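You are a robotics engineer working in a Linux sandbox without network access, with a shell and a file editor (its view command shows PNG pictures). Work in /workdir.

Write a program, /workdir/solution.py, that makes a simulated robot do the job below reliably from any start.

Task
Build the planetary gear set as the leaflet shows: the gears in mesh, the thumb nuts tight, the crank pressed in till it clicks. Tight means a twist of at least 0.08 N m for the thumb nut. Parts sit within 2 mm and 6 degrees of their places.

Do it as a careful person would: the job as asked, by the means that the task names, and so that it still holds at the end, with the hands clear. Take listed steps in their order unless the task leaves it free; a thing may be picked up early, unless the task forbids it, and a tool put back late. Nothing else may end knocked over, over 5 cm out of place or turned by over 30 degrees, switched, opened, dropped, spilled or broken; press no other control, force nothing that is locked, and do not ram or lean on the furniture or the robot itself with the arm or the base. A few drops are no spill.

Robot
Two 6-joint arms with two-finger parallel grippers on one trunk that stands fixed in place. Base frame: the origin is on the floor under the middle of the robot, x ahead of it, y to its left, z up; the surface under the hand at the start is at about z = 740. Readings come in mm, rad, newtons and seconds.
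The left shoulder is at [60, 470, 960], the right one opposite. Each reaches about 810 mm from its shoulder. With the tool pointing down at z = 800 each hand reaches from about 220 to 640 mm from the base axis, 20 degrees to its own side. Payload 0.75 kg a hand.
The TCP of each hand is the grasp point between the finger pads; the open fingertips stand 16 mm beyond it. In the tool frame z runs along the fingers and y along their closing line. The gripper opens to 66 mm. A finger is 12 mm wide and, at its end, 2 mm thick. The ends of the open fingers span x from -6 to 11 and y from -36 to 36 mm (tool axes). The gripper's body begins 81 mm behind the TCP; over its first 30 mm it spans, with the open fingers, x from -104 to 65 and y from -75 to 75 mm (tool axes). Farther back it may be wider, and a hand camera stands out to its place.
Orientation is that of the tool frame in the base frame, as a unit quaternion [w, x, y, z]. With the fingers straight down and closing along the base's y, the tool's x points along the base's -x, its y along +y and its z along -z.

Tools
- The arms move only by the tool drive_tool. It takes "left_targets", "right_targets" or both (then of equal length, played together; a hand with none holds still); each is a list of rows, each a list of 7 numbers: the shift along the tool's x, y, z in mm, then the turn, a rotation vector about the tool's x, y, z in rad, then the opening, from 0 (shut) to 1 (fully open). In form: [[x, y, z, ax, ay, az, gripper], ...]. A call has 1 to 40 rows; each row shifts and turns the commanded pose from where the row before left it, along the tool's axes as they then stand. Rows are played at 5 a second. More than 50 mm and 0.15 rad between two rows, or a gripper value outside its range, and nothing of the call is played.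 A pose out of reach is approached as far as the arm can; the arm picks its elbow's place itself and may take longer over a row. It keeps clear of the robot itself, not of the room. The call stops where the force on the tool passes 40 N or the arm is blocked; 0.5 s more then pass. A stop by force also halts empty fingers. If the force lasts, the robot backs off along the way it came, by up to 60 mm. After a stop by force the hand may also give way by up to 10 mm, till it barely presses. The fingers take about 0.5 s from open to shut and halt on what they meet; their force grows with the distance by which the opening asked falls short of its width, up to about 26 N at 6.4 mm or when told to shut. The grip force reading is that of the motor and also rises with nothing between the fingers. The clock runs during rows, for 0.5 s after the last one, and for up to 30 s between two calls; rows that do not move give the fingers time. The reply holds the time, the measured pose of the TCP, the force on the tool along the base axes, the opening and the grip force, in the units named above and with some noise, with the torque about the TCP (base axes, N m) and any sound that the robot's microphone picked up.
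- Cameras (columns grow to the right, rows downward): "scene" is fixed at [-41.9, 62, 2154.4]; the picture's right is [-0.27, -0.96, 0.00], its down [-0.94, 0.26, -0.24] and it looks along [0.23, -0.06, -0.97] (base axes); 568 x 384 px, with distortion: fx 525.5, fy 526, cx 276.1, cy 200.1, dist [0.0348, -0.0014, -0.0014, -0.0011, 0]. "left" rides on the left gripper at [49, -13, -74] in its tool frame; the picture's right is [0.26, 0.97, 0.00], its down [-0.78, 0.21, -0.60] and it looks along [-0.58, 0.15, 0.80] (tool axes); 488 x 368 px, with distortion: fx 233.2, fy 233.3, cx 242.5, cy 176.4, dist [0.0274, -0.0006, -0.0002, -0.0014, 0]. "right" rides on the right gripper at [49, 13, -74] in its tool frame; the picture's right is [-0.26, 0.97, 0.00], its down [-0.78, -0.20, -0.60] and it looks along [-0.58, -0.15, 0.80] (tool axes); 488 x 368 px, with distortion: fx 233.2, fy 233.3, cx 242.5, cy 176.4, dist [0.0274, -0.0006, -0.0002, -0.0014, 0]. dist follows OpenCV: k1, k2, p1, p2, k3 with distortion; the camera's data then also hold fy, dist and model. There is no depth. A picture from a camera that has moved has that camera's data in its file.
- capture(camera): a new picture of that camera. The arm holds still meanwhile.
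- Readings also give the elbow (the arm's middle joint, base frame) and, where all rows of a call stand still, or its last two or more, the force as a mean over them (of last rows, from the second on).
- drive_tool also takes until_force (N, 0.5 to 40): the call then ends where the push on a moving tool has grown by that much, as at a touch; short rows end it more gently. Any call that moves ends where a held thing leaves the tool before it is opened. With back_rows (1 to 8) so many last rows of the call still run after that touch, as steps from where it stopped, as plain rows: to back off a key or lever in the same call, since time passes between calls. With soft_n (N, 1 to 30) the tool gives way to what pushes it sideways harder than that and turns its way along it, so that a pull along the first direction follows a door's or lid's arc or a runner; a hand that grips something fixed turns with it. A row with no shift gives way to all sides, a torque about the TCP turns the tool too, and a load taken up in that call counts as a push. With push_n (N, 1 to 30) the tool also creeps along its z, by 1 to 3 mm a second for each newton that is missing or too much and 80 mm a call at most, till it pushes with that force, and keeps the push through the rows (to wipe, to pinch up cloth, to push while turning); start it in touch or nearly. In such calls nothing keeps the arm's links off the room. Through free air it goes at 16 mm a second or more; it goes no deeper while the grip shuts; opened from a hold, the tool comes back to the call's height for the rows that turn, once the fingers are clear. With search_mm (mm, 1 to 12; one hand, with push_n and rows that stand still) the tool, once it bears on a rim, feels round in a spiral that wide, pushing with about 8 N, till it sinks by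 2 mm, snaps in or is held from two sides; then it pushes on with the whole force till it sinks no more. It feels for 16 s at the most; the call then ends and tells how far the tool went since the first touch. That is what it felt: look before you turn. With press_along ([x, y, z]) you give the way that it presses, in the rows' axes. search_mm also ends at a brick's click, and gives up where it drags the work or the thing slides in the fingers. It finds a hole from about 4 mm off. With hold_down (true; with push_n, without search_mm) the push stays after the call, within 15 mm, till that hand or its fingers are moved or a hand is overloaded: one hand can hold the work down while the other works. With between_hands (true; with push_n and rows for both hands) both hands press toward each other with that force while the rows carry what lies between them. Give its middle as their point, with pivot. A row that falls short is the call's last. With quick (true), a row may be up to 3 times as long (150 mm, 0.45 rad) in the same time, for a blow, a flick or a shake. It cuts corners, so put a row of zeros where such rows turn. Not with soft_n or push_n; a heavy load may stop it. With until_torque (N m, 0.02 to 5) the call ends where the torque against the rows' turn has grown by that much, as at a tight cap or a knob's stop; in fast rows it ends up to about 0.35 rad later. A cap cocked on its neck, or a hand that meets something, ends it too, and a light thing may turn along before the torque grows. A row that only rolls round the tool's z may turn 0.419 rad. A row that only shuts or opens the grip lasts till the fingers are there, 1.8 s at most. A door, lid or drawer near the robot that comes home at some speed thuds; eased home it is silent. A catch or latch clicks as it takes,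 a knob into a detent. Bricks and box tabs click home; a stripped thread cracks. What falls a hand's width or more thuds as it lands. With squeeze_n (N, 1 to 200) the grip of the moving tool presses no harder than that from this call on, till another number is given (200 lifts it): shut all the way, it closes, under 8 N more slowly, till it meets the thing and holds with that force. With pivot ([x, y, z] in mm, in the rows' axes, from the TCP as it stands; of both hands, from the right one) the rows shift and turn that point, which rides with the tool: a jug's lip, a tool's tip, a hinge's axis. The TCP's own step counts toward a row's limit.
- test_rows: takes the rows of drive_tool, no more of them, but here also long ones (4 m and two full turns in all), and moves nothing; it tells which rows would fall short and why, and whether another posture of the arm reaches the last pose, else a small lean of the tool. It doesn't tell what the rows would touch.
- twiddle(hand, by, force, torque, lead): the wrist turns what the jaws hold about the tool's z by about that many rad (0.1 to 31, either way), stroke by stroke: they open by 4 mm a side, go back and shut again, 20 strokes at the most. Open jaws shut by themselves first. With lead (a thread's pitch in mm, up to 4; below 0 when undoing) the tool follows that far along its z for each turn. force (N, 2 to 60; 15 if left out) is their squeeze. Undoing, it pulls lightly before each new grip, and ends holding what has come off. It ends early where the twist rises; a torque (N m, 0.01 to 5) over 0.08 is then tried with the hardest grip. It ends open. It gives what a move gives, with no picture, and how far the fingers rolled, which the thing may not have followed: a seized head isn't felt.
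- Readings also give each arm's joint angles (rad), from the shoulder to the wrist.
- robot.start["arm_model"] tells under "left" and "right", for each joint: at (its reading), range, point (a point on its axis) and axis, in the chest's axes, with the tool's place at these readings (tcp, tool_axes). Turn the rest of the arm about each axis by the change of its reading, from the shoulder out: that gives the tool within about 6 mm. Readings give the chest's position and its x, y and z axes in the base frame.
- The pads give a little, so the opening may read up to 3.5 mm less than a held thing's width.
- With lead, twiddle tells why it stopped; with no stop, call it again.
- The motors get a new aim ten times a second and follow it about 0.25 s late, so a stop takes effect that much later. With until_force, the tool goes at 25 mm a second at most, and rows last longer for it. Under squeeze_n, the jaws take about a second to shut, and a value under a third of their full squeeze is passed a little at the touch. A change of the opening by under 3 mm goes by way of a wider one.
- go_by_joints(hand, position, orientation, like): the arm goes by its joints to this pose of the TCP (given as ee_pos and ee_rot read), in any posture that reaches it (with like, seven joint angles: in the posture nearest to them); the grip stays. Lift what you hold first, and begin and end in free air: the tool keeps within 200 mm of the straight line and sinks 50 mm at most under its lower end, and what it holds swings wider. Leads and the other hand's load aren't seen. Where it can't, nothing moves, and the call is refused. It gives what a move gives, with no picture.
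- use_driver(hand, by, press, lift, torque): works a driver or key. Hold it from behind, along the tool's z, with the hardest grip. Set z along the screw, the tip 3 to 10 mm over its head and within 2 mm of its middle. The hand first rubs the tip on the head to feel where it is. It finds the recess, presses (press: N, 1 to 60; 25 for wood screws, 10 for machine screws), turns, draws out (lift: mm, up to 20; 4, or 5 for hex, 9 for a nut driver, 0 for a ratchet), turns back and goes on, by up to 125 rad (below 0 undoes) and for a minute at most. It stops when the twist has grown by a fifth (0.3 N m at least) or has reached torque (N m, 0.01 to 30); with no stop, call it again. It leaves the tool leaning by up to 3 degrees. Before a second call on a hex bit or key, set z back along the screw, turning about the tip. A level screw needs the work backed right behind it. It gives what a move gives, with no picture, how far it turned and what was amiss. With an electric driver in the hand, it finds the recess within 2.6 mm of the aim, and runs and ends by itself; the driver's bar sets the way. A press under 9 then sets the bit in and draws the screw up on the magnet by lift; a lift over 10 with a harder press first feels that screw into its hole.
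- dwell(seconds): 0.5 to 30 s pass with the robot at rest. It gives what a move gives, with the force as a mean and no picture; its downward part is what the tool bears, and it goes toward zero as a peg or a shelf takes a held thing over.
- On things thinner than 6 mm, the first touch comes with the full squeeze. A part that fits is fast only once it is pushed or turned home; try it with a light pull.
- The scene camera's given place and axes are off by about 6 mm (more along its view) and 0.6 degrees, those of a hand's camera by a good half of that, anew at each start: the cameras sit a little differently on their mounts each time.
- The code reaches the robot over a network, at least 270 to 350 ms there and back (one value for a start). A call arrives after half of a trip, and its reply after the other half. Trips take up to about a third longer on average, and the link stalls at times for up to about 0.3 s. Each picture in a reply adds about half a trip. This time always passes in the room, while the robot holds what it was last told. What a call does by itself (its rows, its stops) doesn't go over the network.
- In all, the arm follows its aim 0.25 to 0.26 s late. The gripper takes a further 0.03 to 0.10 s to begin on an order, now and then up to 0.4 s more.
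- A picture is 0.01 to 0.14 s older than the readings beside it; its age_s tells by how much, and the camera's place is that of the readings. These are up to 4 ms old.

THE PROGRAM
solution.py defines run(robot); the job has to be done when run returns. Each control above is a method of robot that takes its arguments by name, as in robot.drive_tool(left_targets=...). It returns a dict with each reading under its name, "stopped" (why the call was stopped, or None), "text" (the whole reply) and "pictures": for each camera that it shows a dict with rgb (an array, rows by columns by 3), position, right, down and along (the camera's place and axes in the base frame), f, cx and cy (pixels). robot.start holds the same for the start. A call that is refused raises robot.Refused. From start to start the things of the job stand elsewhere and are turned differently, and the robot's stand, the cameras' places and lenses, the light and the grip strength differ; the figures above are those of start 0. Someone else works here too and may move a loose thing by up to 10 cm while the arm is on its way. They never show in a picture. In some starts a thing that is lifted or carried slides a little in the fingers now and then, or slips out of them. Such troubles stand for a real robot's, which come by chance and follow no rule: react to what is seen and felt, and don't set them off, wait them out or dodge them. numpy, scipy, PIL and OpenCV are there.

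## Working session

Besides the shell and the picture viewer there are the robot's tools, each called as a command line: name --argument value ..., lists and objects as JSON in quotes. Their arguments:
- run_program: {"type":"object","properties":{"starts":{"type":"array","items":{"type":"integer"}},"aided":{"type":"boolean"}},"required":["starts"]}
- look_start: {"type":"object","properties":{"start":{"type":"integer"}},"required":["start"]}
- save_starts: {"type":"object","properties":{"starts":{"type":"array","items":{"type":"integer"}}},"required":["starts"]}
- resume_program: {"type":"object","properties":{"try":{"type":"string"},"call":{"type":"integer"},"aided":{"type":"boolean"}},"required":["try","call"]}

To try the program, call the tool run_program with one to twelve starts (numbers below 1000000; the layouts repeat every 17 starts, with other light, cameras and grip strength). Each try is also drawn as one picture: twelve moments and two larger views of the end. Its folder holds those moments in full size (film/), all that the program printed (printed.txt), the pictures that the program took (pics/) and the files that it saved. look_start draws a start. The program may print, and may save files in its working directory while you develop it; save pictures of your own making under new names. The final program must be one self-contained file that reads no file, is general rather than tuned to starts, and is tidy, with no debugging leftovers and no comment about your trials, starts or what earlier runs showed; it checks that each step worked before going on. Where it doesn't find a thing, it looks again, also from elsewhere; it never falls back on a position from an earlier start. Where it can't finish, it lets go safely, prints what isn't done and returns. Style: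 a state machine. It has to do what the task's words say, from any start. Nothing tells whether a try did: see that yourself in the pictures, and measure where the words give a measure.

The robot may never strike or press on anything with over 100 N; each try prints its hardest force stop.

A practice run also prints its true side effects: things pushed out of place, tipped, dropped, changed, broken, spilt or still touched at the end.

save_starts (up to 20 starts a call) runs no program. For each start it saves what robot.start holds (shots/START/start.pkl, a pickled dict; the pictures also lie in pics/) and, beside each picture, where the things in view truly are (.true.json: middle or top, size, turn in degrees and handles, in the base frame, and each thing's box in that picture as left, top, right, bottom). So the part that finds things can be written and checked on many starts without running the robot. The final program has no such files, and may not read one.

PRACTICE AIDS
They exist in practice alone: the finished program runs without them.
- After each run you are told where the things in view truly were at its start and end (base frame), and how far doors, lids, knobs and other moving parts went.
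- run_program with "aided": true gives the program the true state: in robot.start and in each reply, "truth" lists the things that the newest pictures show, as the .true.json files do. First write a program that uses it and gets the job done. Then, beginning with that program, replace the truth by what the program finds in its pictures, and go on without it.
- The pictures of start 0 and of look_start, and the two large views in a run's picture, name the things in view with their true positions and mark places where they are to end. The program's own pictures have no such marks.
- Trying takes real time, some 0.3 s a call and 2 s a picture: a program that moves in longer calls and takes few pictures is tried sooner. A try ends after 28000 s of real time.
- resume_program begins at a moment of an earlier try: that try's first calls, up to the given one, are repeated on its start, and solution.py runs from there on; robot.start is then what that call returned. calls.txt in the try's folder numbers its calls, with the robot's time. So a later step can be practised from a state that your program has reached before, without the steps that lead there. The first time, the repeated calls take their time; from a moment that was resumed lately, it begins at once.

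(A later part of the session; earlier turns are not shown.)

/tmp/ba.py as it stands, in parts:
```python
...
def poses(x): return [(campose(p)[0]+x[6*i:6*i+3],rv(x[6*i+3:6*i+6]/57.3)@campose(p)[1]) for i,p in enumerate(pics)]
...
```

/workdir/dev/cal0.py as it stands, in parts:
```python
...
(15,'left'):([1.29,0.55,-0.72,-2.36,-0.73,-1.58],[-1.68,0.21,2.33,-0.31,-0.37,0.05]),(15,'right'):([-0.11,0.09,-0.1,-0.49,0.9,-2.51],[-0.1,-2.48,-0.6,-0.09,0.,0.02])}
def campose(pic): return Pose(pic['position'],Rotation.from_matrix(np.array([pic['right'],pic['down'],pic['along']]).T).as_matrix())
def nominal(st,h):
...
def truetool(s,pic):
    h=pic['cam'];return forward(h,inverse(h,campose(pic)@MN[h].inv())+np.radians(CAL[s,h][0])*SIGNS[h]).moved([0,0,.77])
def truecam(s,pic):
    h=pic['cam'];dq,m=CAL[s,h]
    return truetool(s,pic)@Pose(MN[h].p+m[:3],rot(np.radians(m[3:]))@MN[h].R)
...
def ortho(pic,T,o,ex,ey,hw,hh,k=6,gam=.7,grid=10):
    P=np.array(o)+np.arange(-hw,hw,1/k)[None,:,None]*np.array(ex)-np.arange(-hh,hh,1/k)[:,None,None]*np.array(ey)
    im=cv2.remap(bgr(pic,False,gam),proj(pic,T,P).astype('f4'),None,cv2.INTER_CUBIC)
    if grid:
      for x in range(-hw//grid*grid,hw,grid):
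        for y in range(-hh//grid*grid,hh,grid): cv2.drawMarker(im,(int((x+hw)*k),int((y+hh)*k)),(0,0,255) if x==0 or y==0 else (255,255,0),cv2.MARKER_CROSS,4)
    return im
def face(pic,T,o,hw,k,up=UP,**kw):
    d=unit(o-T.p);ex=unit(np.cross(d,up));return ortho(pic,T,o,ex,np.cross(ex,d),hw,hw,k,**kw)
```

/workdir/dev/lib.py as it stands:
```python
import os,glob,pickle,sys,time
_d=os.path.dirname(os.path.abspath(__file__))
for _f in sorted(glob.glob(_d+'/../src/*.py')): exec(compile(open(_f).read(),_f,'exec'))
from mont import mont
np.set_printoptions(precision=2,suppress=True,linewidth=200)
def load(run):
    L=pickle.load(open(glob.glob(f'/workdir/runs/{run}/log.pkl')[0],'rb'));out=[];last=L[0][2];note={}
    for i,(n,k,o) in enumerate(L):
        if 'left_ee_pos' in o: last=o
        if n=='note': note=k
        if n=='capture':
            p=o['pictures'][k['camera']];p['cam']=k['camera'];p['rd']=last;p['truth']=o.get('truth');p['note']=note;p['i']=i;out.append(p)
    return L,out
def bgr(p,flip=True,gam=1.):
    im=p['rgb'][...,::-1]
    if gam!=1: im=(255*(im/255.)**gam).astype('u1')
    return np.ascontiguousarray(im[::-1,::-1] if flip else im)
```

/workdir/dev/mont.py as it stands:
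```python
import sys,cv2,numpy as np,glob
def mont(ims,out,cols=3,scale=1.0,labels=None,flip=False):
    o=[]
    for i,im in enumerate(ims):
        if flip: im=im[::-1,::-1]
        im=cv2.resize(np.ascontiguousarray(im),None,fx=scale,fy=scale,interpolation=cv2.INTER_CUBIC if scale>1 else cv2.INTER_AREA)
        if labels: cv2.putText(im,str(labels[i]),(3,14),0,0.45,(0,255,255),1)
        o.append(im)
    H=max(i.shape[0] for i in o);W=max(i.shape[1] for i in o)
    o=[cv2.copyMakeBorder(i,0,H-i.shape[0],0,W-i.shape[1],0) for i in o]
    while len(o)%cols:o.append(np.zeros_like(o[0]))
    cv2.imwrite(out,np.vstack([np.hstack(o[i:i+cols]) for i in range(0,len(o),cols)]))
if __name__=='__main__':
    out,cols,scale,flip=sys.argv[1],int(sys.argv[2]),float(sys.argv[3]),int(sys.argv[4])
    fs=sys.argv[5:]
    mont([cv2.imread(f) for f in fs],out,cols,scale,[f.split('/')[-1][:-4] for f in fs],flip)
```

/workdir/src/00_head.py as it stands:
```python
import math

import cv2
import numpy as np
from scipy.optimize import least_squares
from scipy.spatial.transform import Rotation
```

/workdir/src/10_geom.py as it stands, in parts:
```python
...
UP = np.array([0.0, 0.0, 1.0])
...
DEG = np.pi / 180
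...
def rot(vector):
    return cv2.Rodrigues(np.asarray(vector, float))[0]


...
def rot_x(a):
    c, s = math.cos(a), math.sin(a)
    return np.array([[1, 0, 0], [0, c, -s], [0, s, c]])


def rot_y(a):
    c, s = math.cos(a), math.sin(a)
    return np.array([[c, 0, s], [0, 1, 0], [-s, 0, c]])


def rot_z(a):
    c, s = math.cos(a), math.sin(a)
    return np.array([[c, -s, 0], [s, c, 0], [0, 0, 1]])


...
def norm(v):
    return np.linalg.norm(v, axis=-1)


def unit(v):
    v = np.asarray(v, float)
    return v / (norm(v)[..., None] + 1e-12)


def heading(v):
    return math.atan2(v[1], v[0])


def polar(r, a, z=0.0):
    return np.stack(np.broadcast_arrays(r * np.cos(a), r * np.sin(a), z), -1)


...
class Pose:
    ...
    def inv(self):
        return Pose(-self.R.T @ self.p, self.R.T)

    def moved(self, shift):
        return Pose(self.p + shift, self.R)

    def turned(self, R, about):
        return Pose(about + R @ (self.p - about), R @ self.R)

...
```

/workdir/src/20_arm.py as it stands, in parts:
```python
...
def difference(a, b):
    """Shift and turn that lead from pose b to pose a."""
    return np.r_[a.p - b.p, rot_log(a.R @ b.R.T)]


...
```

View /workdir/v/a.png

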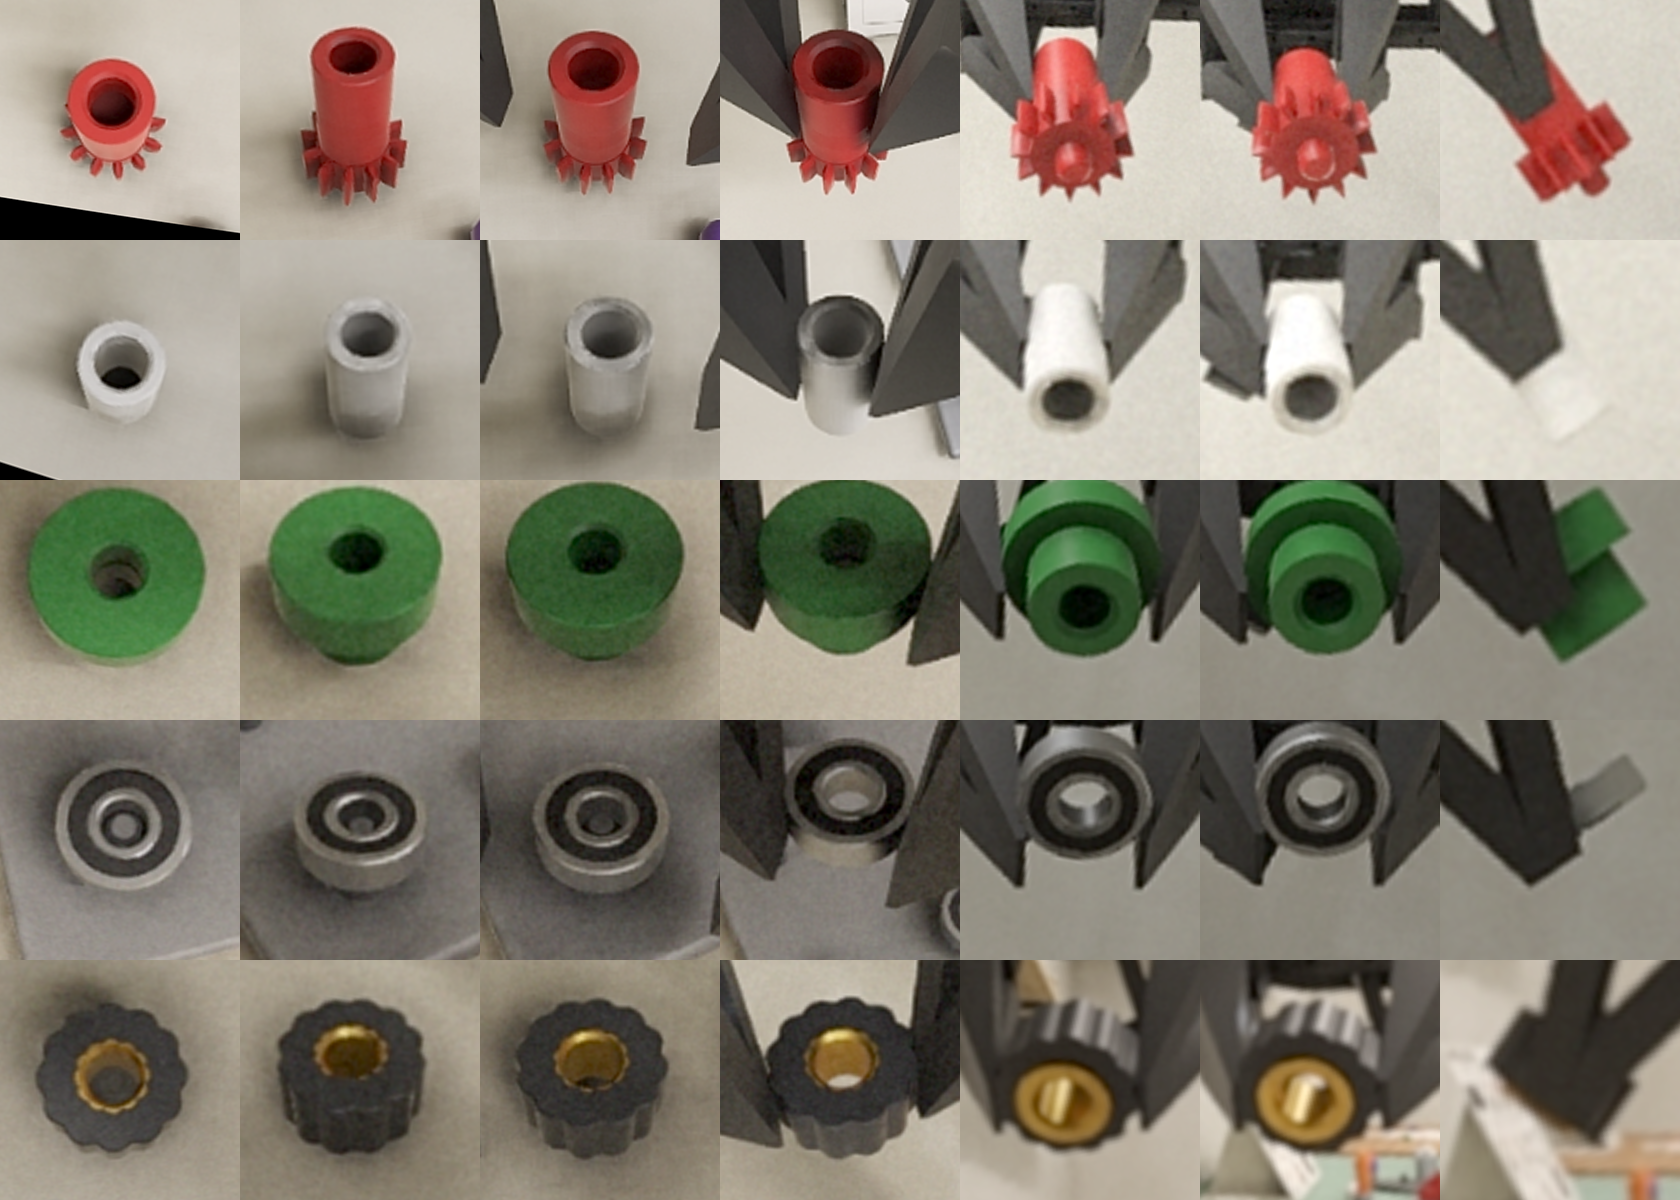

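```bash
cd /workdir && python - <<'EOF'
import sys; sys.path.insert(0,'dev')
from lib import *
exec(open('dev/cal0.py').read())
ims=[]
for run,s,name,o,hw in (('007',6,'planet',(283,-168,751),26),('008',3,'ring',(418,-140,747),70),('008',15,'spider',(344,-155,744),48),('008',15,'crank',(552,99,750),55)):
    L,P=load(f'{run}_start{s}')
    for p in [p for p in P if p['note']['name']==name][:4]:
        ims.append(face(p,truecam(s,p),np.array(o,float),hw,190/hw,grid=0))
        if name in('crank','spider'): t=[t for t in p['truth'] if name in t['name']]
    if name=='planet':
        L,P=load('007_start11');ims.append(face(P[1],truecam(11,P[1]),np.array([313,-191,751.]),hw,190/hw,grid=0))
    if name in('crank','spider'): print(t)
mont(ims,'v/a.png',4)
EOF
```

```text
[]
[]
```

View /workdir/v/a.png

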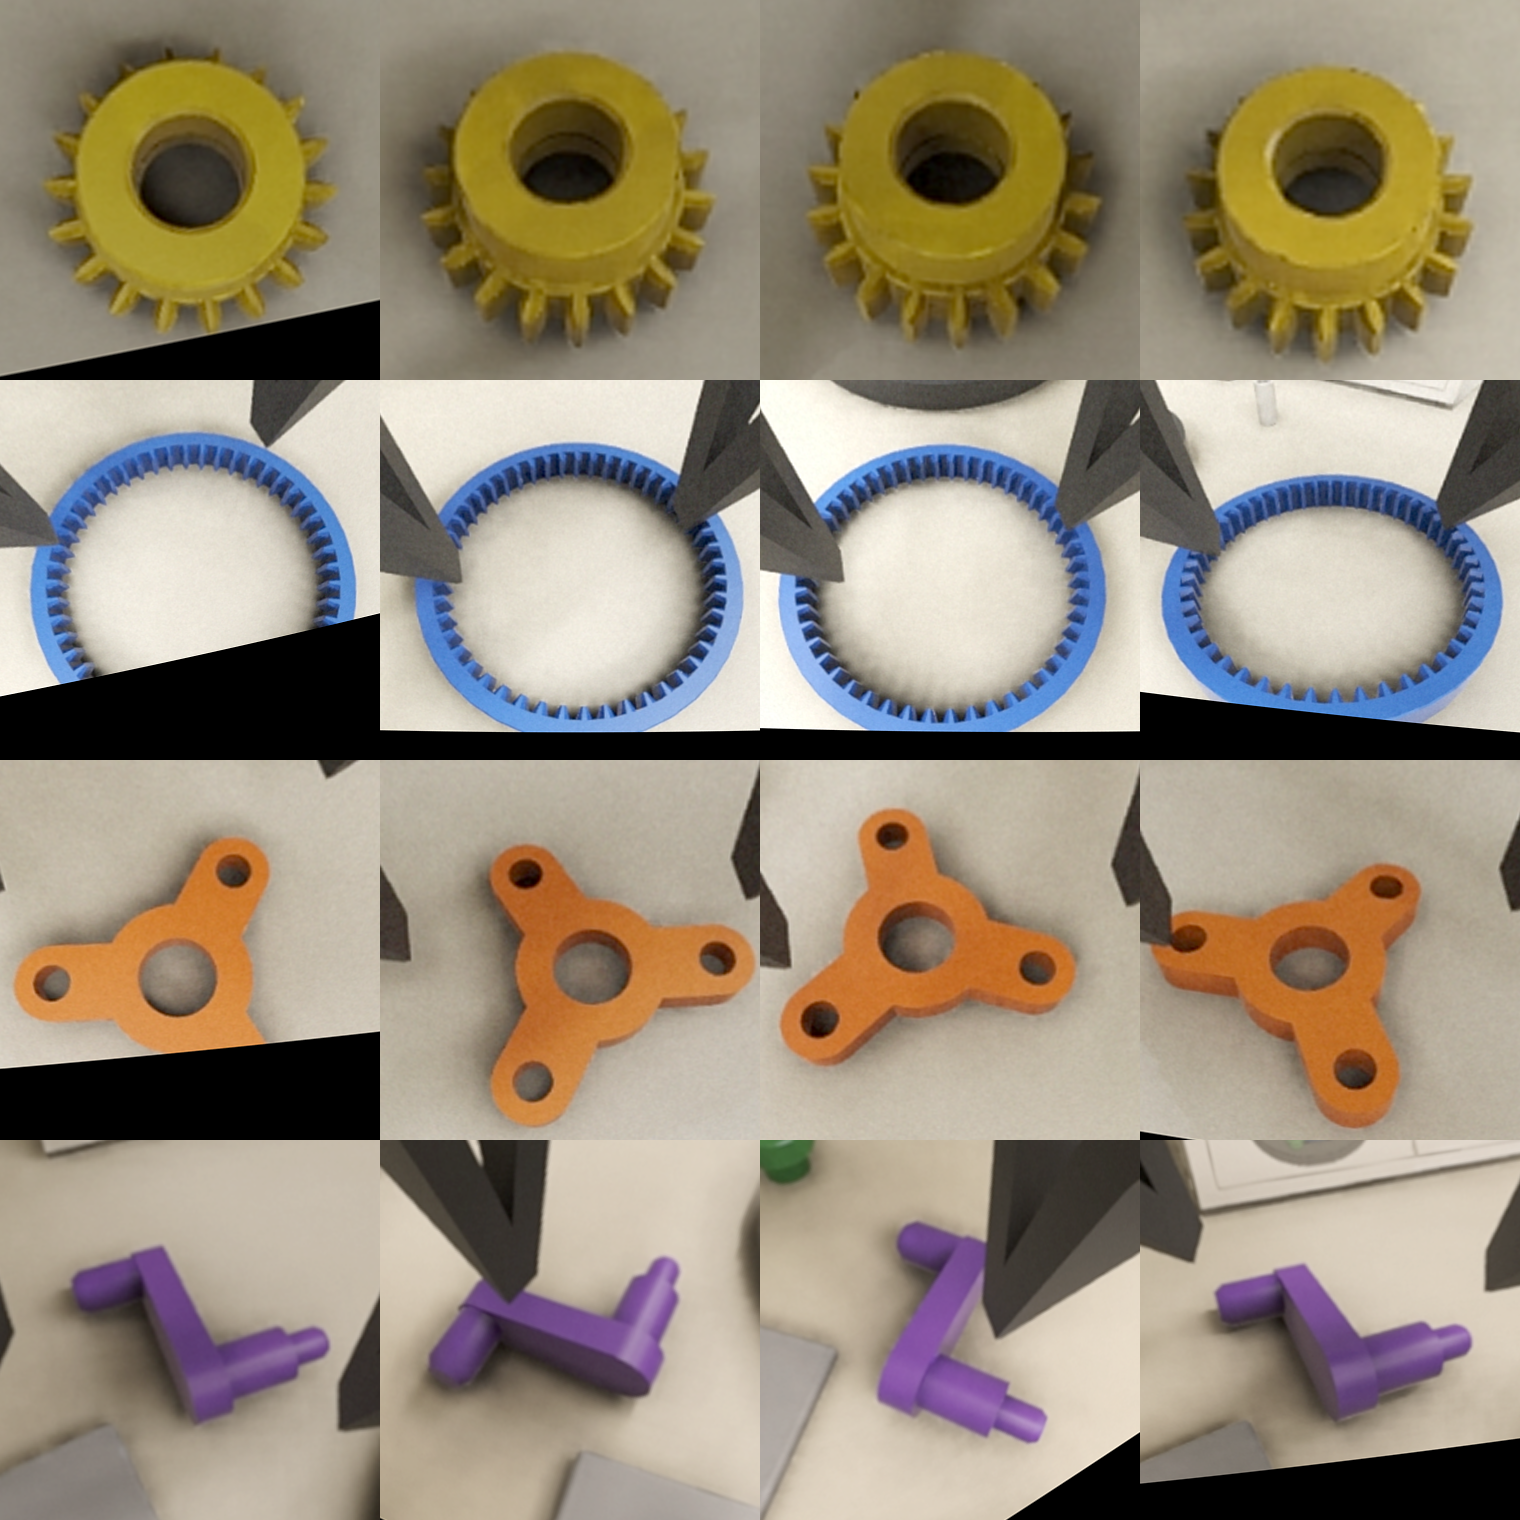

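```bash
cd /workdir && python - <<'EOF'
import sys; sys.path.insert(0,'dev')
from lib import *
exec(open('dev/cal0.py').read())
ims=[]
for run,s,name,o,hw,i,yaw,grid in (('007',6,'planet',(283,-168,753),24,0,-144,5),('008',3,'ring',(418,-140,754),60,2,-175,10),('008',15,'spider',(344,-155,749),48,1,-89,10),('008',15,'crank',(552,99,750),48,0,-6,10),('008',15,'crank',(552,99,750),48,2,-6,10),('008',3,'sun',(500,320,756),20,0,-49,5)):
    L,P=load(f'{run}_start{s}')
    p=[p for p in P if p['note']['name']==name][i]
    ims.append(ortho(p,truecam(s,p),o,polar(1,yaw*DEG),polar(1,yaw*DEG+np.pi/2),hw,hw,240//hw,grid=grid))
mont(ims,'v/a.png',3)
L,P=load('005_start15')
print({str(t)[:170] for n,k,o in L for t in o.get('truth') or [] if t['name'] in('crank','thumb nut','spider plate') and not t.pop('box',None) is 0})
EOF
```

```text
{"{'name': 'thumb nut', 'centre': [289.0, 46.0, 747.0], 'size': [24.0, 24.0, 14.0], 'yaw': -128.0, 'tilt': 0, 'foot_top_z': [740.0, 754.0]}", "{'name': 'thumb nut', 'centre': [230.0, 26.0, 747.0], 'size': [24.0, 24.0, 14.0], 'yaw': 42.0, 'tilt': 0, 'foot_top_z': [740.0, 754.0]}", "{'name': 'spider plate', 'centre': [344.0, -155.0, 744.0], 'size': [70.0, 63.0, 9.0], 'yaw': -89.0, 'tilt': 0, 'foot_top_z': [740.0, 749.0]}", "{'name': 'crank', 'centre': [552.0, 99.0, 750.0], 'size': [61.0, 22.0, 62.0], 'yaw': -6.0, 'tilt': 90, 'foot_top_z': [736.0, 763.0]}", "{'name': 'thumb nut', 'centre': [255.0, -124.0, 747.0], 'size': [24.0, 24.0, 14.0], 'yaw': -153.0, 'tilt': 0, 'foot_top_z': [740.0, 754.0]}"}<stdin>:11: SyntaxWarning: "is not" with 'int' literal. Did you mean "!="?
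```

View /workdir/v/a.png

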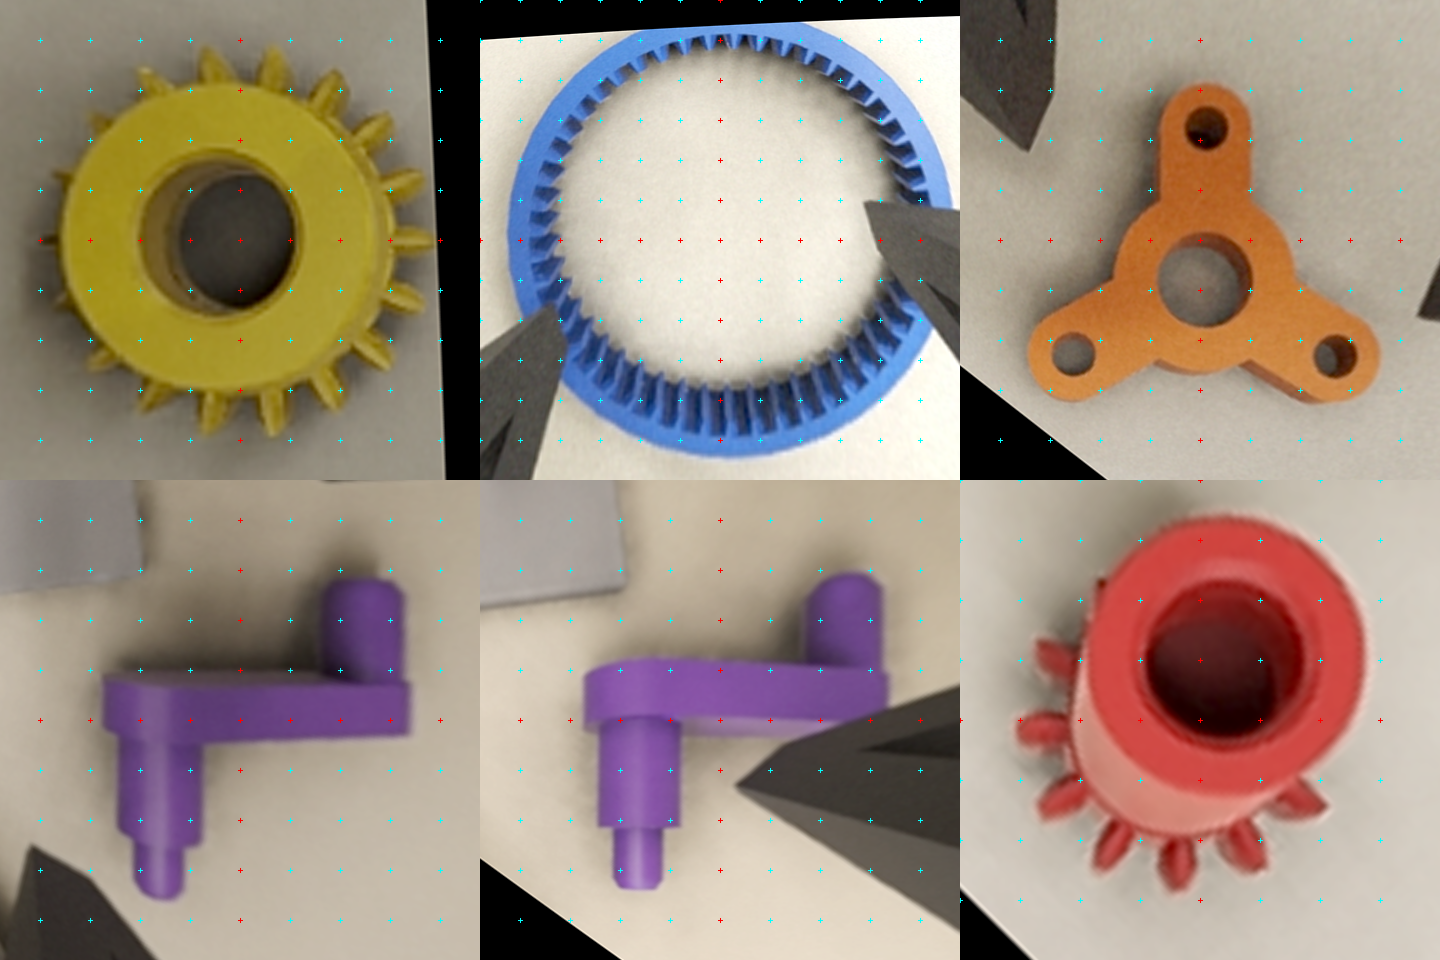

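```bash
cd /workdir && cat > src/30_shapes.py <<'EOF'


# ---------------------------------------------------------------- solids

BRIGHT, DARK, COLOURED = 1, -1, 0


def circle(r, centre=(0, 0)):
    return polar(r, np.linspace(0, 2 * np.pi, int(np.clip(r * 6, 24, 150)), endpoint=False))[:, :2] + centre[:2]


def toothed(count, *flank):
    """Outline with `count` teeth; the flank lists (radius, half width) from root to tip."""
    tooth = [(r, -half / r) for r, half in flank] + [(r, half / r) for r, half in flank[::-1]]
    return np.array([polar(r, a + 2 * np.pi * k / count)[:2] for k in range(count) for r, a in tooth])


def hull(*loops):
    points = np.vstack(loops)
    return points[ConvexHull(points).vertices]


def rim(loop, z, tone):
    """Rows of point, tangent, outward direction, tone and weight along a level loop."""
    rows = []
    for a, b in zip(loop, np.roll(loop, -1, 0)):
        length = norm(b - a)
        count = int(length / 1.5) if length > 3.5 else 1
        t = (b - a) / length
        rows += [[*(a + (b - a) * (k + 0.5) / count), z, *t, 0, t[1], -t[0], 0, tone, min(1, length)]
                 for k in range(count)]
    return np.array(rows)


def straight(a, b, outward, tone):
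    a, b = np.array(a, float), np.array(b, float)
    return np.array([[*p, *unit(b - a), *outward, tone, 1] for p in np.linspace(a, b, int(norm(b - a)))[1:-1]])


class Slab:
    """A flat outline, with holes, drawn out from z0 to z1. Without a tone its edges are not looked for."""

    def __init__(self, z0, z1, outline, *holes, tone=COLOURED):
        self.z0, self.z1, self.tone = z0, z1, tone
        self.loops = [outline] + [hole[::-1] for hole in holes]
        self.centre = (outline.min(0) + outline.max(0)) / 2
        self.radius = norm(outline - self.centre).max()
        self.cell = max(0.1, self.radius / 350)
        self.half = int((self.radius + 12) / self.cell)
        mask = np.zeros((2 * self.half + 1,) * 2, np.uint8)
        cv2.fillPoly(mask, [np.round(((loop - self.centre) / self.cell + self.half) * 16).astype(np.int32)
                            for loop in self.loops], 1, shift=4)
        self.field = self.cell * (cv2.distanceTransform(1 - mask, cv2.DIST_L2, 5)
                                  - cv2.distanceTransform(mask, cv2.DIST_L2, 5) + mask)

    def flat_distance(self, xy):
        cells = np.round((xy - self.centre) / self.cell)
        within = np.clip(cells, -self.half, self.half)
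        index = within.astype(int) + self.half
        return self.field[index[..., 1], index[..., 0]] + self.cell * norm(cells - within)

    def distance(self, points):
        across = self.flat_distance(points[..., :2])
        along = np.maximum(self.z0 - points[..., 2], points[..., 2] - self.z1)
        return np.where((across > 0) & (along > 0), np.hypot(across, along), np.maximum(across, along))

    def hides(self, points, eye):
        ray = eye - points + 1e-6
        ta, tb = (self.z0 + 0.1 - points[:, 2]) / ray[:, 2], (self.z1 - 0.1 - points[:, 2]) / ray[:, 2]
        start = points[:, :2] - self.centre
        square = (ray[:, :2] ** 2).sum(1)
        nearest = -(start * ray[:, :2]).sum(1) / square
        chord = np.sqrt(np.maximum(nearest ** 2 - ((start ** 2).sum(1) - self.radius ** 2) / square, 0))
        t0 = np.maximum(np.maximum(np.minimum(ta, tb), nearest - chord), 0)
        t1 = np.minimum(np.minimum(np.maximum(ta, tb), nearest + chord), 1)
        hidden = t1 > t0
        if hidden.any():
            t = np.linspace(t0[hidden], t1[hidden], 14)[..., None]
            hidden[hidden] = self.flat_distance(points[hidden, :2] + t * ray[hidden, :2]).min(0) < -0.2
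        return hidden


class Shape:
    """A thing made of slabs, with the edges that show in pictures."""

    def __init__(self, *slabs, marks=(), creases=0.5):
        self.slabs, self.creases = slabs, creases
        self.marks = np.vstack([np.zeros((0, 11)), *marks])
        rims, facing, skin = [self.marks[:0]], [], [self.marks[:, :3]]
        for slab in slabs:
            outline = rim(slab.loops[0], 0, 0)[::3, :3]
            skin += [outline + z * UP for z in np.linspace(slab.z0, slab.z1, int((slab.z1 - slab.z0) / 5) + 2)]
            for loop in slab.loops if slab.tone is not None else ():
                for z, sign in (slab.z0, -1), (slab.z1, 1):
                    rows = rim(loop, z, slab.tone)
                    beside = [rows[:, :3] + 0.3 * (a * rows[:, 6:9] + b * sign * UP) for a, b in ((1, -1), (1, 1), (-1, 1))]
                    rims.append(rows[(self.distance(np.array(beside)) > 0).all(0)])
                    facing += [sign] * len(rims[-1])
        self.rims, self.facing, self.skin = np.vstack(rims), np.array(facing), np.vstack(skin)
        self.height = self.skin[:, 2].max()
        self.radius = norm(self.skin[:, :2]).max()
        self.middle = UP * self.height / 2
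        self.size = norm(self.skin - self.middle).max()

    def distance(self, points):
        return np.min([slab.distance(points) for slab in self.slabs], 0)

    def hides(self, points, eye):
        ray = unit(points - eye)
        near = norm(np.cross(ray, self.middle - eye)) < self.size
        if near.any():
            near[near] = np.any([slab.hides(points[near], eye) for slab in self.slabs], 0)
        return near

    def edges(self, eye):
        """Rows as in rim(), for the edges that face an eye."""
        rims = self.rims.copy()
        wall_shows = ((eye - rims[:, :3]) * rims[:, 6:9]).sum(1) > 0
        face_shows = (eye[2] - rims[:, 2]) * self.facing > 0
        rims[:, 8] = self.facing
        rims[wall_shows & face_shows, 9:] *= [0, self.creases]
        rows = [self.marks, rims[(wall_shows | face_shows) & (rims[:, 10] > 0)]]
        for slab in self.slabs:
            if slab.tone is None or slab.z1 - slab.z0 < 3:
                continue
            heights = np.linspace(slab.z0 + 0.7, slab.z1 - 0.7, int((slab.z1 - slab.z0) / 2) + 1)
            for loop in slab.loops:
                after = unit(np.roll(loop, -1, 0) - loop)[:, ::-1] * [1, -1]
                before = np.roll(after, 1, 0)
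                sight = eye[:2] - loop
                grazed = (sight * after).sum(1) * (sight * before).sum(1) < 0
                grazed &= before[:, 0] * after[:, 1] > before[:, 1] * after[:, 0]
                rows += [[[*loop[k], z, *UP, *(after[k] + before[k]), 0, slab.tone, 1] for z in heights]
                         for k in np.flatnonzero(grazed)]
        return np.vstack(rows)


class Body:
    def __init__(self, shape, pose):
        self.shape, self.pose = shape, pose

    @property
    def middle(self):
        return self.pose(self.shape.middle)

    def distance(self, points):
        return self.shape.distance(self.pose.inv()(points))

    def hides(self, points, eye):
        local = self.pose.inv()
        return self.shape.hides(local(points), local(eye))

    def edges(self, eye):
        rows = self.shape.edges(self.pose.inv()(eye))
        return np.c_[self.pose(rows[:, :3]), rows[:, 3:6] @ self.pose.R.T, rows[:, 6:9] @ self.pose.R.T, rows[:, 9:]]
EOF
cat > src/40_vision.py <<'EOF'


# ---------------------------------------------------------------- seeing

# One finger by sections: z, x from and to, y from and to (y counts from the half gap).
FINGER = np.array([[15.6, -1.9, 7.9, 0, 2], [-14, -14, 13.9, 2.9, 20], [-45, -30, 24, 6, 29], [-78, -33, 28, 6, 36]])
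FINGER_FACES = np.unique(ConvexHull([(x, y, s[0]) for s in FINGER for x in s[1:3] for y in s[3:]]).equations.round(4), axis=0)


def camera_pose(picture):
    axes = np.array([picture["right"], picture["down"], picture["along"]], float).T
    return Pose(picture["position"], Rotation.from_matrix(axes).as_matrix())


class View:
    """A picture with the true pose of its camera and, for a hand camera, of the tool."""

    def __init__(self, picture, camera, tool=None, gap=0.0):
        self.picture, self.camera, self.tool, self.gap = picture, camera, tool, gap
        self.image = picture["rgb"].astype(np.float32)
        self.focal = np.array([picture["f"], picture.get("fy", picture["f"])])
        self.centre = np.array([picture["cx"], picture["cy"]])
        self.lens = np.array(picture.get("dist", np.zeros(5)), float)

    def project(self, points):
        local = (np.asarray(points, float) - self.camera.p) @ self.camera.R
        x, y = np.moveaxis(np.clip(local[..., :2] / np.maximum(local[..., 2:], 1), -3, 3), -1, 0)
        k1, k2, p1, p2, k3 = self.lens
        r = x * x + y * y
        gain = 1 + r * (k1 + r * (k2 + r * k3))
        return np.stack([x * gain + 2 * p1 * x * y + p2 * (r + 2 * x * x),
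                         y * gain + p1 * (r + 2 * y * y) + 2 * p2 * x * y], -1) * self.focal + self.centre

    def ray(self, pixel):
        flat = ((np.array(pixel, float) - self.centre) / self.focal).reshape(-1, 1, 2)
        flat = cv2.undistortPoints(flat, np.eye(3), self.lens).reshape(np.shape(pixel))
        return flat @ self.camera.R[:, :2].T + self.camera.R[:, 2]

    def on_level(self, pixel, z):
        ray = self.ray(pixel)
        return self.camera.p + ray * (z - self.camera.p[2]) / np.minimum(ray[..., 2:], -1e-3)

    def sample(self, pixels, image=None):
        found = cv2.remap(self.image if image is None else image, pixels.reshape(len(pixels), -1, 2).astype(np.float32),
                          None, cv2.INTER_CUBIC, borderMode=cv2.BORDER_REPLICATE)
        return found.reshape(pixels.shape[:-1] + found.shape[2:])

    def sees(self, points, bodies=()):
        pixels = self.project(points)
        seen = ((pixels > 2) & (pixels < np.array(self.image.shape[1::-1]) - 3)).all(1)
        if self.tool is not None:
            local = self.tool.inv()
            for mirror in [1, 1, 1], [1, -1, 1]:
                start, end = ((local(p) * mirror - [0, self.gap / 2, 0]) @ FINGER_FACES[:, :3].T + FINGER_FACES[:, 3] - 0.7
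                              for p in (points, self.camera.p))
                cross = start / (start - end + 1e-9)
                seen &= np.where(end < start, cross, 0).max(1, initial=0) > np.where(end < start, 1, cross).min(1, initial=1)
        for body in bodies:
            seen[seen] = ~body.hides(points[seen], self.camera.p)
        return seen

    def outline(self, body, others):
        """The visible edge rows of a body, their pixels and their outward directions in the picture."""
        rows = body.edges(self.camera.p)
        rows = rows[self.sees(rows[:, :3], [body, *others])]
        pixels = self.project(rows[:, :3])
        across = unit(self.project(rows[:, :3] + 0.1 * rows[:, 3:6]) - pixels)[:, ::-1] * [1, -1]
        across[((self.project(rows[:, :3] + 0.1 * rows[:, 6:9]) - pixels) * across).sum(1) < 0] *= -1
        return rows, pixels, across

    def find_edges(self, pixels, across, tones, window):
        """How far the nearest strong edge lies from each pixel, and how sure that is."""
        steps = np.arange(-window - 1, window + 1.01, 0.5)
        along = across[:, ::-1] * [1, -1]
        colours = self.sample(pixels[:, None, None] + steps[:, None, None] * across[:, None, None]
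                              + np.array([[-1], [0], [1]]) * along[:, None, None]).mean(2)
        fall = colours[:, :-2] - colours[:, 2:]
        fall = np.where(tones[:, None] == 0, norm(fall) / 1.73, np.maximum(fall.mean(2) * tones[:, None], 0))
        peaks = fall[:, 1:-1] * (fall[:, 1:-1] >= fall[:, 2:]) * (fall[:, 1:-1] > fall[:, :-2])
        best = (peaks * np.exp(-0.5 * (steps[2:-2] / (0.7 * window)) ** 2)).argmax(1) + 1
        a, b, c = (fall[np.arange(len(fall)), best + k] for k in (-1, 0, 1))
        found = peaks.max(1) > 0
        offsets = steps[best + 1] + found * 0.25 * (a - c) / np.minimum(a - 2 * b + c, -1e-6)
        return offsets, found * np.clip((b - 2) / 8, 0, 1)

    def slopes(self, blur):
        """The picture's gradient, levelled off so that all clear edges count alike."""
        smooth = cv2.GaussianBlur(self.image, (0, 0), blur)
        slope = np.stack([cv2.Sobel(smooth, -1, 1, 0), cv2.Sobel(smooth, -1, 0, 1)], -1) / 8
        slope = np.take_along_axis(slope, norm(slope).argmax(2)[..., None, None], 2)[:, :, 0]
        return slope / (norm(slope)[..., None] + 4 / blur)


def firmness(shift, turn, axes=np.eye(3)):
    """Information matrix for a pose known within `shift` mm and `turn` degrees along the given axes."""
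    spread = np.r_[np.broadcast_to(shift, 3), np.broadcast_to(turn, 3) * DEG]
    frame = np.kron(np.eye(2), axes)
    return frame @ np.diag(spread ** -2.0) @ frame.T


class Fit:
    """Draws a body onto its edges in a view. The prior holds it to `anchor`, turning about `pivot`."""

    def __init__(self, view, body, prior, others=(), windows=(5, 3, 2, 1.5), anchor=None, pivot=None):
        body = Body(body.shape, body.pose)
        pivot = Pose(body.shape.middle if pivot is None else pivot)
        anchor = (anchor or body.pose) @ pivot
        self.quality, self.support, self.information = 0.0, 0.0, np.zeros((6, 6))
        for window in windows:
            rows, pixels, across = view.outline(body, others)
            if len(rows) < 10:
                self.quality = 0.0
                break
            offsets, weights = view.find_edges(pixels, across, rows[:, 9], window)
            weights = weights * rows[:, 10]
            here = body.pose @ pivot
            pull = np.stack([((view.project(rows[:, :3] + step) - pixels) * across).sum(1) * 100
                             for step in np.eye(3) / 100], 1)
            J = np.c_[pull, np.cross(rows[:, :3] - here.p, pull)]
            trust = min(1, 40 / max(weights.sum(), 1)) / (0.13 * window) ** 2
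            strain, step = prior @ difference(anchor, here), np.zeros(6)
            for _ in range(6):
                weighted = J.T * (trust * weights / (1 + ((offsets - J @ step) / (0.25 * window)) ** 2))
                self.information = weighted @ J
                step = np.linalg.solve(self.information + prior, weighted @ offsets + strain)
            body.pose = body.pose.turned(rot(step[3:]), here.p).moved(step[:3])
            self.support = weights[np.abs(offsets - J @ step) < 0.7].sum()
            self.quality = self.support / rows[:, 10].sum()
        self.pose = body.pose


def search(view, shape, poses, span, others=(), level=True, keep=3):
    """The best few of the poses, each shifted by up to `span` mm to where its outline matches the picture."""
    scale = view.focal[0] / norm(poses[0](shape.middle) - view.camera.p)
    stride = 2 if shape.size * scale > 30 else 1
    reach = int(min(span * scale, 60) / stride + 1) * stride
    slopes = np.pad(view.slopes(0.5 + 0.6 * stride), ((reach, reach), (reach, reach), (0, 0)))
    found = []
    for pose in poses:
        rows, pixels, across = view.outline(Body(shape, pose), others)
        if len(rows) < 10:
            continue
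        chosen = np.linspace(0, len(rows) - 1, min(len(rows), 150)).astype(int)
        score = 0
        for (x, y), normal, (tone, weight) in zip(pixels[chosen].round().astype(int),
                                                  across[chosen].astype(np.float32), rows[chosen, 9:]):
            match = slopes[y:y + 2 * reach + 1:stride, x:x + 2 * reach + 1:stride] @ normal
            score = score + weight * (-tone * match if tone else np.abs(match))
        middle = pose(shape.middle)
        pixel = view.project(middle) + stride * np.array(np.unravel_index(score.argmax(), score.shape))[::-1] - reach
        if level:
            there = view.on_level(pixel, middle[2])
        else:
            there = view.camera.p + unit(view.ray(pixel)) * norm(middle - view.camera.p)
        found.append((score.max() / (rows[chosen, 10].sum() + 5), pose.moved(there - middle)))
    return [pose for _, pose in sorted(found, key=lambda item: -item[0])[:keep]]
EOF
sed -i 's/^from scipy.spatial.transform/from scipy.spatial import ConvexHull\nfrom scipy.spatial.transform/' src/00_head.py
cat >> dev/cal0.py <<'EOF'
def tview(s,pic): return View(pic,truecam(s,pic),truetool(s,pic),pic['rd'][pic['cam']+'_finger_gap'])
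EOF
cat >> dev/lib.py <<'EOF'
def show(v,bodies,others=(),size=300,crop=True,gam=.7,label=None,zoom=1.25):
    b=bodies[0];im=bgr(v.picture,False,gam)
    if crop:
        c=v.project(b.middle);hw=max(12,np.abs(v.project(b.pose(b.shape.skin))-c).max()*zoom);k=size/2/hw;W=H=size
    else: k=size/im.shape[1];c=np.array(im.shape[1::-1])/2;W,H=size,int(im.shape[0]*k)
    f=-1 if v.tool is not None or im.shape[1]==488 else 1
    M=np.array([[f*k,0,W/2-f*k*c[0]],[0,f*k,H/2-f*k*c[1]]]);im=cv2.warpAffine(im,M,(W,H),flags=cv2.INTER_CUBIC)
    for b in bodies:
        rows,px,ac=v.outline(b,[x for x in [*bodies,*others] if x is not b])
        for u,r in zip(px,rows): cv2.circle(im,tuple(np.round(M@[*u,1]).astype(int)),1 if crop else 0,(0,255,0) if r[9]>0 else (255,0,255) if r[9]<0 else (255,255,0),-1)
    if label: cv2.putText(im,label,(2,12),0,.4,(0,0,0),3);cv2.putText(im,label,(2,12),0,.4,(0,255,255),1)
    return im
EOF
cat > dev/shapefit.py <<'EOF'
import sys; sys.path.insert(0,'dev')
from lib import *
exec(open('dev/cal0.py').read())
C=circle
def spider(g):
    return Shape(Slab(0,g['h'],C(g['R']),C(g['ri'])),*[Slab(0,g['h'],hull(C(g['re'],(30,0)),[(12,g['re']),(12,-g['re'])])@rot_z(a)[:2,:2].T,C(g['rh'],polar(30,a))) for a in np.arange(3)*120*DEG])
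def crank(g):
    return Shape(Slab(0,g['c0'],C(g['rc0'])),Slab(g['c0'],g['z1'],C(g['rp'])),Slab(g['z1'],g['z2'],C(g['rh'])),Slab(g['z2'],g['z3'],hull(C(g['ra']),C(g['rb'],(g['L'],0)))),Slab(g['z3'],g['z4'],C(g['rk'],(g['L'],0))),Slab(g['z4'],g['z5'],C(g['rc1'],(g['L'],0))))
M={
'planet':(lambda g:Shape(Slab(g['z0'],g['zt'],toothed(18,(g['rr'],g['w0']),(17.6,g['w1']),(g['rt'],g['w2'])),C(11)),Slab(g['zi'],g['h'],C(g['R']),C(g['ri']))),dict(z0=1.5,zt=12,rr=15.3,w0=1.2,w1=1.2,rt=19.5,w2=.5,zi=8,h=22.6,R=14.5,ri=7.3),[('007',6,(283,-168),-144),('007',11,(313,-191),-37)]),
'ring':(lambda g:Shape(Slab(0,g['h'],C(g['R']),C(g['ri'])),Slab(g['z0'],g['zt'],C(53),toothed(48,(g['ri'],g['w0']),(g['rt'],g['w2'])))),dict(h=14,R=56,ri=50.4,z0=.5,zt=12,w0=1.9,rt=46.3,w2=.5),[('008',3,(418,-140),-175+3.75)]),
'spider':(spider,dict(h=9,R=18,ri=9.4,re=9,rh=4.3),[('008',15,(337,-155),1)]),
'sun':(lambda g:Shape(Slab(0,6,C(3.9)),Slab(g['z0'],g['zt'],toothed(12,(g['rr'],g['w0']),(11.6,g['w1']),(g['rt'],g['w2']))),Slab(5.5,35,C(g['R'])),Slab(35,g['h'],C(g['R']),C(g['ri']))),dict(z0=7,zt=17,rr=9.4,w0=1.1,w1=1.2,rt=13.5,w2=.5,h=46.5,R=9,ri=5.3),[('008',3,(500,320),-49)]),
'roller':(lambda g:Shape(Slab(0,g['z1'],C(g['r']),C(g['ri'])),Slab(g['z1'],g['h'],C(g['R']),C(g['ri']))),dict(z1=13,r=9,ri=4.3,h=21,R=13.5),[('008',6,(298,330),0)]),
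'sleeve':(lambda g:Shape(Slab(0,g['h'],C(g['R']),C(g['ri']))),dict(h=25.7,R=6.5,ri=4.3),[('008',3,(273,380),0)]),
'nut':(lambda g:Shape(Slab(g['z0'],g['h'],toothed(12,(g['r0'],2.6),(g['r1'],1.)),C(4),tone=DARK),marks=[rim(C(g['rb']),g['h'],BRIGHT)],creases=0),dict(z0=1.5,h=13.5,r0=11.1,r1=11.9,rb=5.9),[('008',15,(255,-124),-153)]),
'bearing':(lambda g:Shape(Slab(0,7,C(g['R']),C(4),tone=None),marks=[rim(C(g['R']),g['z'],COLOURED),rim(C(g['r1']),7,DARK),rim(C(g['r2']),7,BRIGHT)],creases=0),dict(R=11,z=6.7,r1=9.5,r2=6),[('008',6,(461,281),0)]),
'crank':(crank,dict(c0=2,rc0=3.8,z1=12,rp=5,z2=32,rh=8,z3=42,ra=11,rb=8,L=42,z4=60,rk=7.5,z5=62,rc1=5.5),[('008',15,(532,69),0)]),
}
ims=[]
for name in sys.argv[1:]:
    mk,g,src=M[name];V=[];poses=[]
    for run,s,xy,yaw in src:
        L,P=load(f'{run}_start{s}');P=[p for p in P if p['note']['name']==name and p['note']['tag'] in('view','open')][:5]
        T=Pose([*xy,752.7 if name=='bearing' else 740],rot_z(yaw*DEG))
        if name=='crank': T=Pose([*xy,755],rot_z(-6*DEG)@rot_y(4*DEG)@rot_x(-95*DEG))
        sh=mk(g)
        for p in P:
            v=tview(s,p);V.append(v);poses.append(search(v,sh,[T@Pose(R=rot_z(a*DEG)) for a in ((0,15) if name=='nut' else (0,3.75) if name=='ring' else (0,))],6)[0])
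    anch=list(poses);pr=firmness([5,5,.5],[.3,.3,10]) if name!='crank' else firmness([5,5,2],10);g0=dict(g);keys=list(g)
    for it in range(5):
        sh=mk(g);F=[Fit(v,Body(sh,T),pr,anchor=a) for v,T,a in zip(V,poses,anch)];poses=[f.pose for f in F]
        if it==4: break
        shs=[mk({**g,k:g[k]+.02}) for k in keys];H=np.eye(len(keys))/1.**2;b=np.array([g0[k]-g[k] for k in keys])/1.**2
        from scipy.spatial import cKDTree
        for v,T,a in zip(V,poses,anch):
            B=Body(sh,T);rows,px,ac=v.outline(B,[]);off,w=v.find_edges(px,ac,rows[:,9],2.5 if it<2 else 1.5);w=w*rows[:,10]/(1+(off/(1 if it<2 else .4))**2)*5
            Jg=[]
            for s2 in shs:
                e=Body(s2,T).edges(v.camera.p);d,i=cKDTree(e[:,:6]).query(rows[:,:6]);Jg.append(np.clip(((v.project(e[i,:3])-px)*ac).sum(1)/.02,-4,4)*(d<.1))
            Jg=np.array(Jg).T;pull=np.stack([((v.project(rows[:,:3]+st)-px)*ac).sum(1)*100 for st in np.eye(3)/100],1);J=np.c_[pull,np.cross(rows[:,:3]-B.middle,pull)]
            A=np.linalg.inv(J.T*w@J+pr);X=Jg.T*w@J;H+=Jg.T*w@Jg-X@A@X.T;b+=Jg.T*w@off-X@A@(J.T*w@off+pr@difference(a@Pose(sh.middle),T@Pose(sh.middle)))
        for k,d in zip(keys,np.linalg.solve(H,b)): g[k]+=d
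    print(name,{k:round(float(x),2) for k,x in g.items()})
    for f in F: print('  ',round(f.quality,2),f.pose.p,round(heading(f.pose.R[:,0])/DEG,1),f.pose.R[2].round(3))
    ims+=[show(v,[Body(sh,T)],size=330) for v,T in list(zip(V,poses))[1:4:2]]
mont(ims,'v/a.png',6 if len(ims)>10 else 4,.85 if len(ims)>10 else 1)
EOF
time python dev/shapefit.py planet ring spider sun roller sleeve nut bearing crank
```

```text
planet {'z0': 1.56, 'zt': 11.61, 'rr': 15.58, 'w0': 1.02, 'w1': 1.4, 'rt': 19.64, 'w2': 0.48, 'zi': 7.76, 'h': 23.23, 'R': 14.02, 'ri': 7.14}
   0.84 [ 283.15 -167.9   740.2 ] -143.6 [0. 0. 1.]
   0.84 [ 283.23 -167.76  740.44] -144.1 [-0.  0.  1.]
   0.79 [ 283.27 -168.07  740.68] -144.1 [-0. -0.  1.]
   0.88 [ 311.23 -189.59  739.28] -37.4 [-0.  0.  1.]
   0.87 [ 311.87 -189.79  739.51] -37.7 [-0.    0.01  1.  ]
   0.85 [ 311.02 -190.11  739.56] -37.8 [-0.    0.01  1.  ]
ring {'h': 13.74, 'R': 56.37, 'ri': 50.84, 'z0': 1.2, 'zt': 11.96, 'w0': 1.99, 'rt': 47.04, 'w2': 0.75}
   0.38 [ 418.46 -140.31  740.13] -172.0 [-0. -0.  1.]
   0.73 [ 415.98 -142.26  740.13] -168.2 [-0.01 -0.01  1.  ]
   0.72 [ 415.35 -141.16  739.52] -168.2 [-0.01  0.01  1.  ]
   0.71 [ 417.09 -141.21  740.62] -168.2 [-0.  0.  1.]
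spider {'h': 8.88, 'R': 18.02, 'ri': 9.53, 're': 9.02, 'rh': 4.4}
   0.9 [ 335.91 -155.78  740.45] 0.5 [0. 0. 1.]
   0.91 [ 335.95 -155.86  740.85] 0.5 [0. 0. 1.]
   0.95 [ 335.73 -155.88  740.59] 0.5 [0. 0. 1.]
   0.91 [ 336.   -155.44  740.85] 0.5 [0. 0. 1.]
sun {'z0': 7.86, 'zt': 17.51, 'rr': 9.4, 'w0': 1.07, 'w1': 1.33, 'rt': 13.54, 'w2': 0.41, 'h': 46.78, 'R': 9.02, 'ri': 5.13}
   0.93 [498.43 320.86 739.86] -49.1 [-0.  0.  1.]
   0.92 [498.01 321.34 740.04] -48.6 [-0.  0.  1.]
   0.91 [498.43 320.61 739.69] -48.8 [-0. -0.  1.]
   0.89 [498.08 321.02 739.77] -48.7 [-0.  0.  1.]
   0.82 [498.26 320.54 740.11] -48.8 [-0. -0.  1.]
roller {'z1': 11.76, 'r': 8.93, 'ri': 4.32, 'h': 20.9, 'R': 13.57}
   0.84 [300.19 330.42 739.94] -6.8 [0. 0. 1.]
   0.87 [300.06 329.79 739.95] 3.5 [ 0. -0.  1.]
   0.89 [300.   330.5  739.93] -1.5 [0.   0.01 1.  ]
   0.9 [300.37 330.   739.63] 3.0 [0. 0. 1.]
   0.87 [300.36 330.22 740.51] 4.2 [0. 0. 1.]
sleeve {'h': 24.73, 'R': 6.51, 'ri': 4.17}
   0.96 [270.36 379.55 739.67] -1.3 [-0.    0.01  1.  ]
   0.94 [270.54 379.31 739.62] 17.2 [0. 0. 1.]
   0.92 [270.79 379.5  739.96] -1.4 [-0.    0.01  1.  ]
   0.86 [270.71 379.51 739.97] -14.5 [-0.    0.01  1.  ]
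   0.77 [270.58 379.22 740.49] -11.4 [-0.  0.  1.]
nut {'z0': 1.61, 'h': 13.55, 'r0': 11.27, 'r1': 11.94, 'rb': 5.78}
   0.81 [ 253.68 -123.36  740.46] -137.8 [-0. -0.  1.]
   0.82 [ 254.13 -123.62  740.02] -138.4 [-0.  0.  1.]
   0.73 [ 253.5  -122.98  739.86] -137.9 [-0. -0.  1.]
   0.84 [ 254.17 -122.58  739.93] -138.0 [-0. -0.  1.]
   0.75 [ 254.07 -123.    739.91] -138.9 [-0.  0.  1.]
bearing {'R': 11.03, 'z': 6.52, 'r1': 9.17, 'r2': 5.92}
   0.98 [463.02 280.44 752.99] 0.1 [-0.  0.  1.]
   1.0 [463.08 279.01 751.78] 0.1 [-0. -0.  1.]
   0.85 [462.81 280.87 753.01] 0.0 [0. 0. 1.]
   0.89 [463.56 280.13 752.59] -0.0 [0. 0. 1.]
   0.89 [463.24 280.39 753.33] 0.0 [0. 0. 1.]
crank {'c0': 1.38, 'rc0': 3.32, 'z1': 11.93, 'rp': 4.62, 'z2': 31.93, 'rh': 7.71, 'z3': 42.0, 'ra': 10.81, 'rb': 8.03, 'L': 42.07, 'z4': 59.87, 'rk': 7.01, 'z5': 61.82, 'rc1': 5.03}
   0.74 [531.26  67.68 752.06] -6.5 [-0.09 -1.   -0.  ]
   0.71 [531.35  67.62 752.12] -6.6 [-0.09 -1.   -0.  ]
   0.83 [531.49  67.52 751.81] -6.4 [-0.09 -1.    0.  ]
   0.74 [530.66  67.91 751.48] -6.6 [-0.09 -1.    0.  ]
real	0m10.529s
user	0m10.443s
sys	0m0.264s
```

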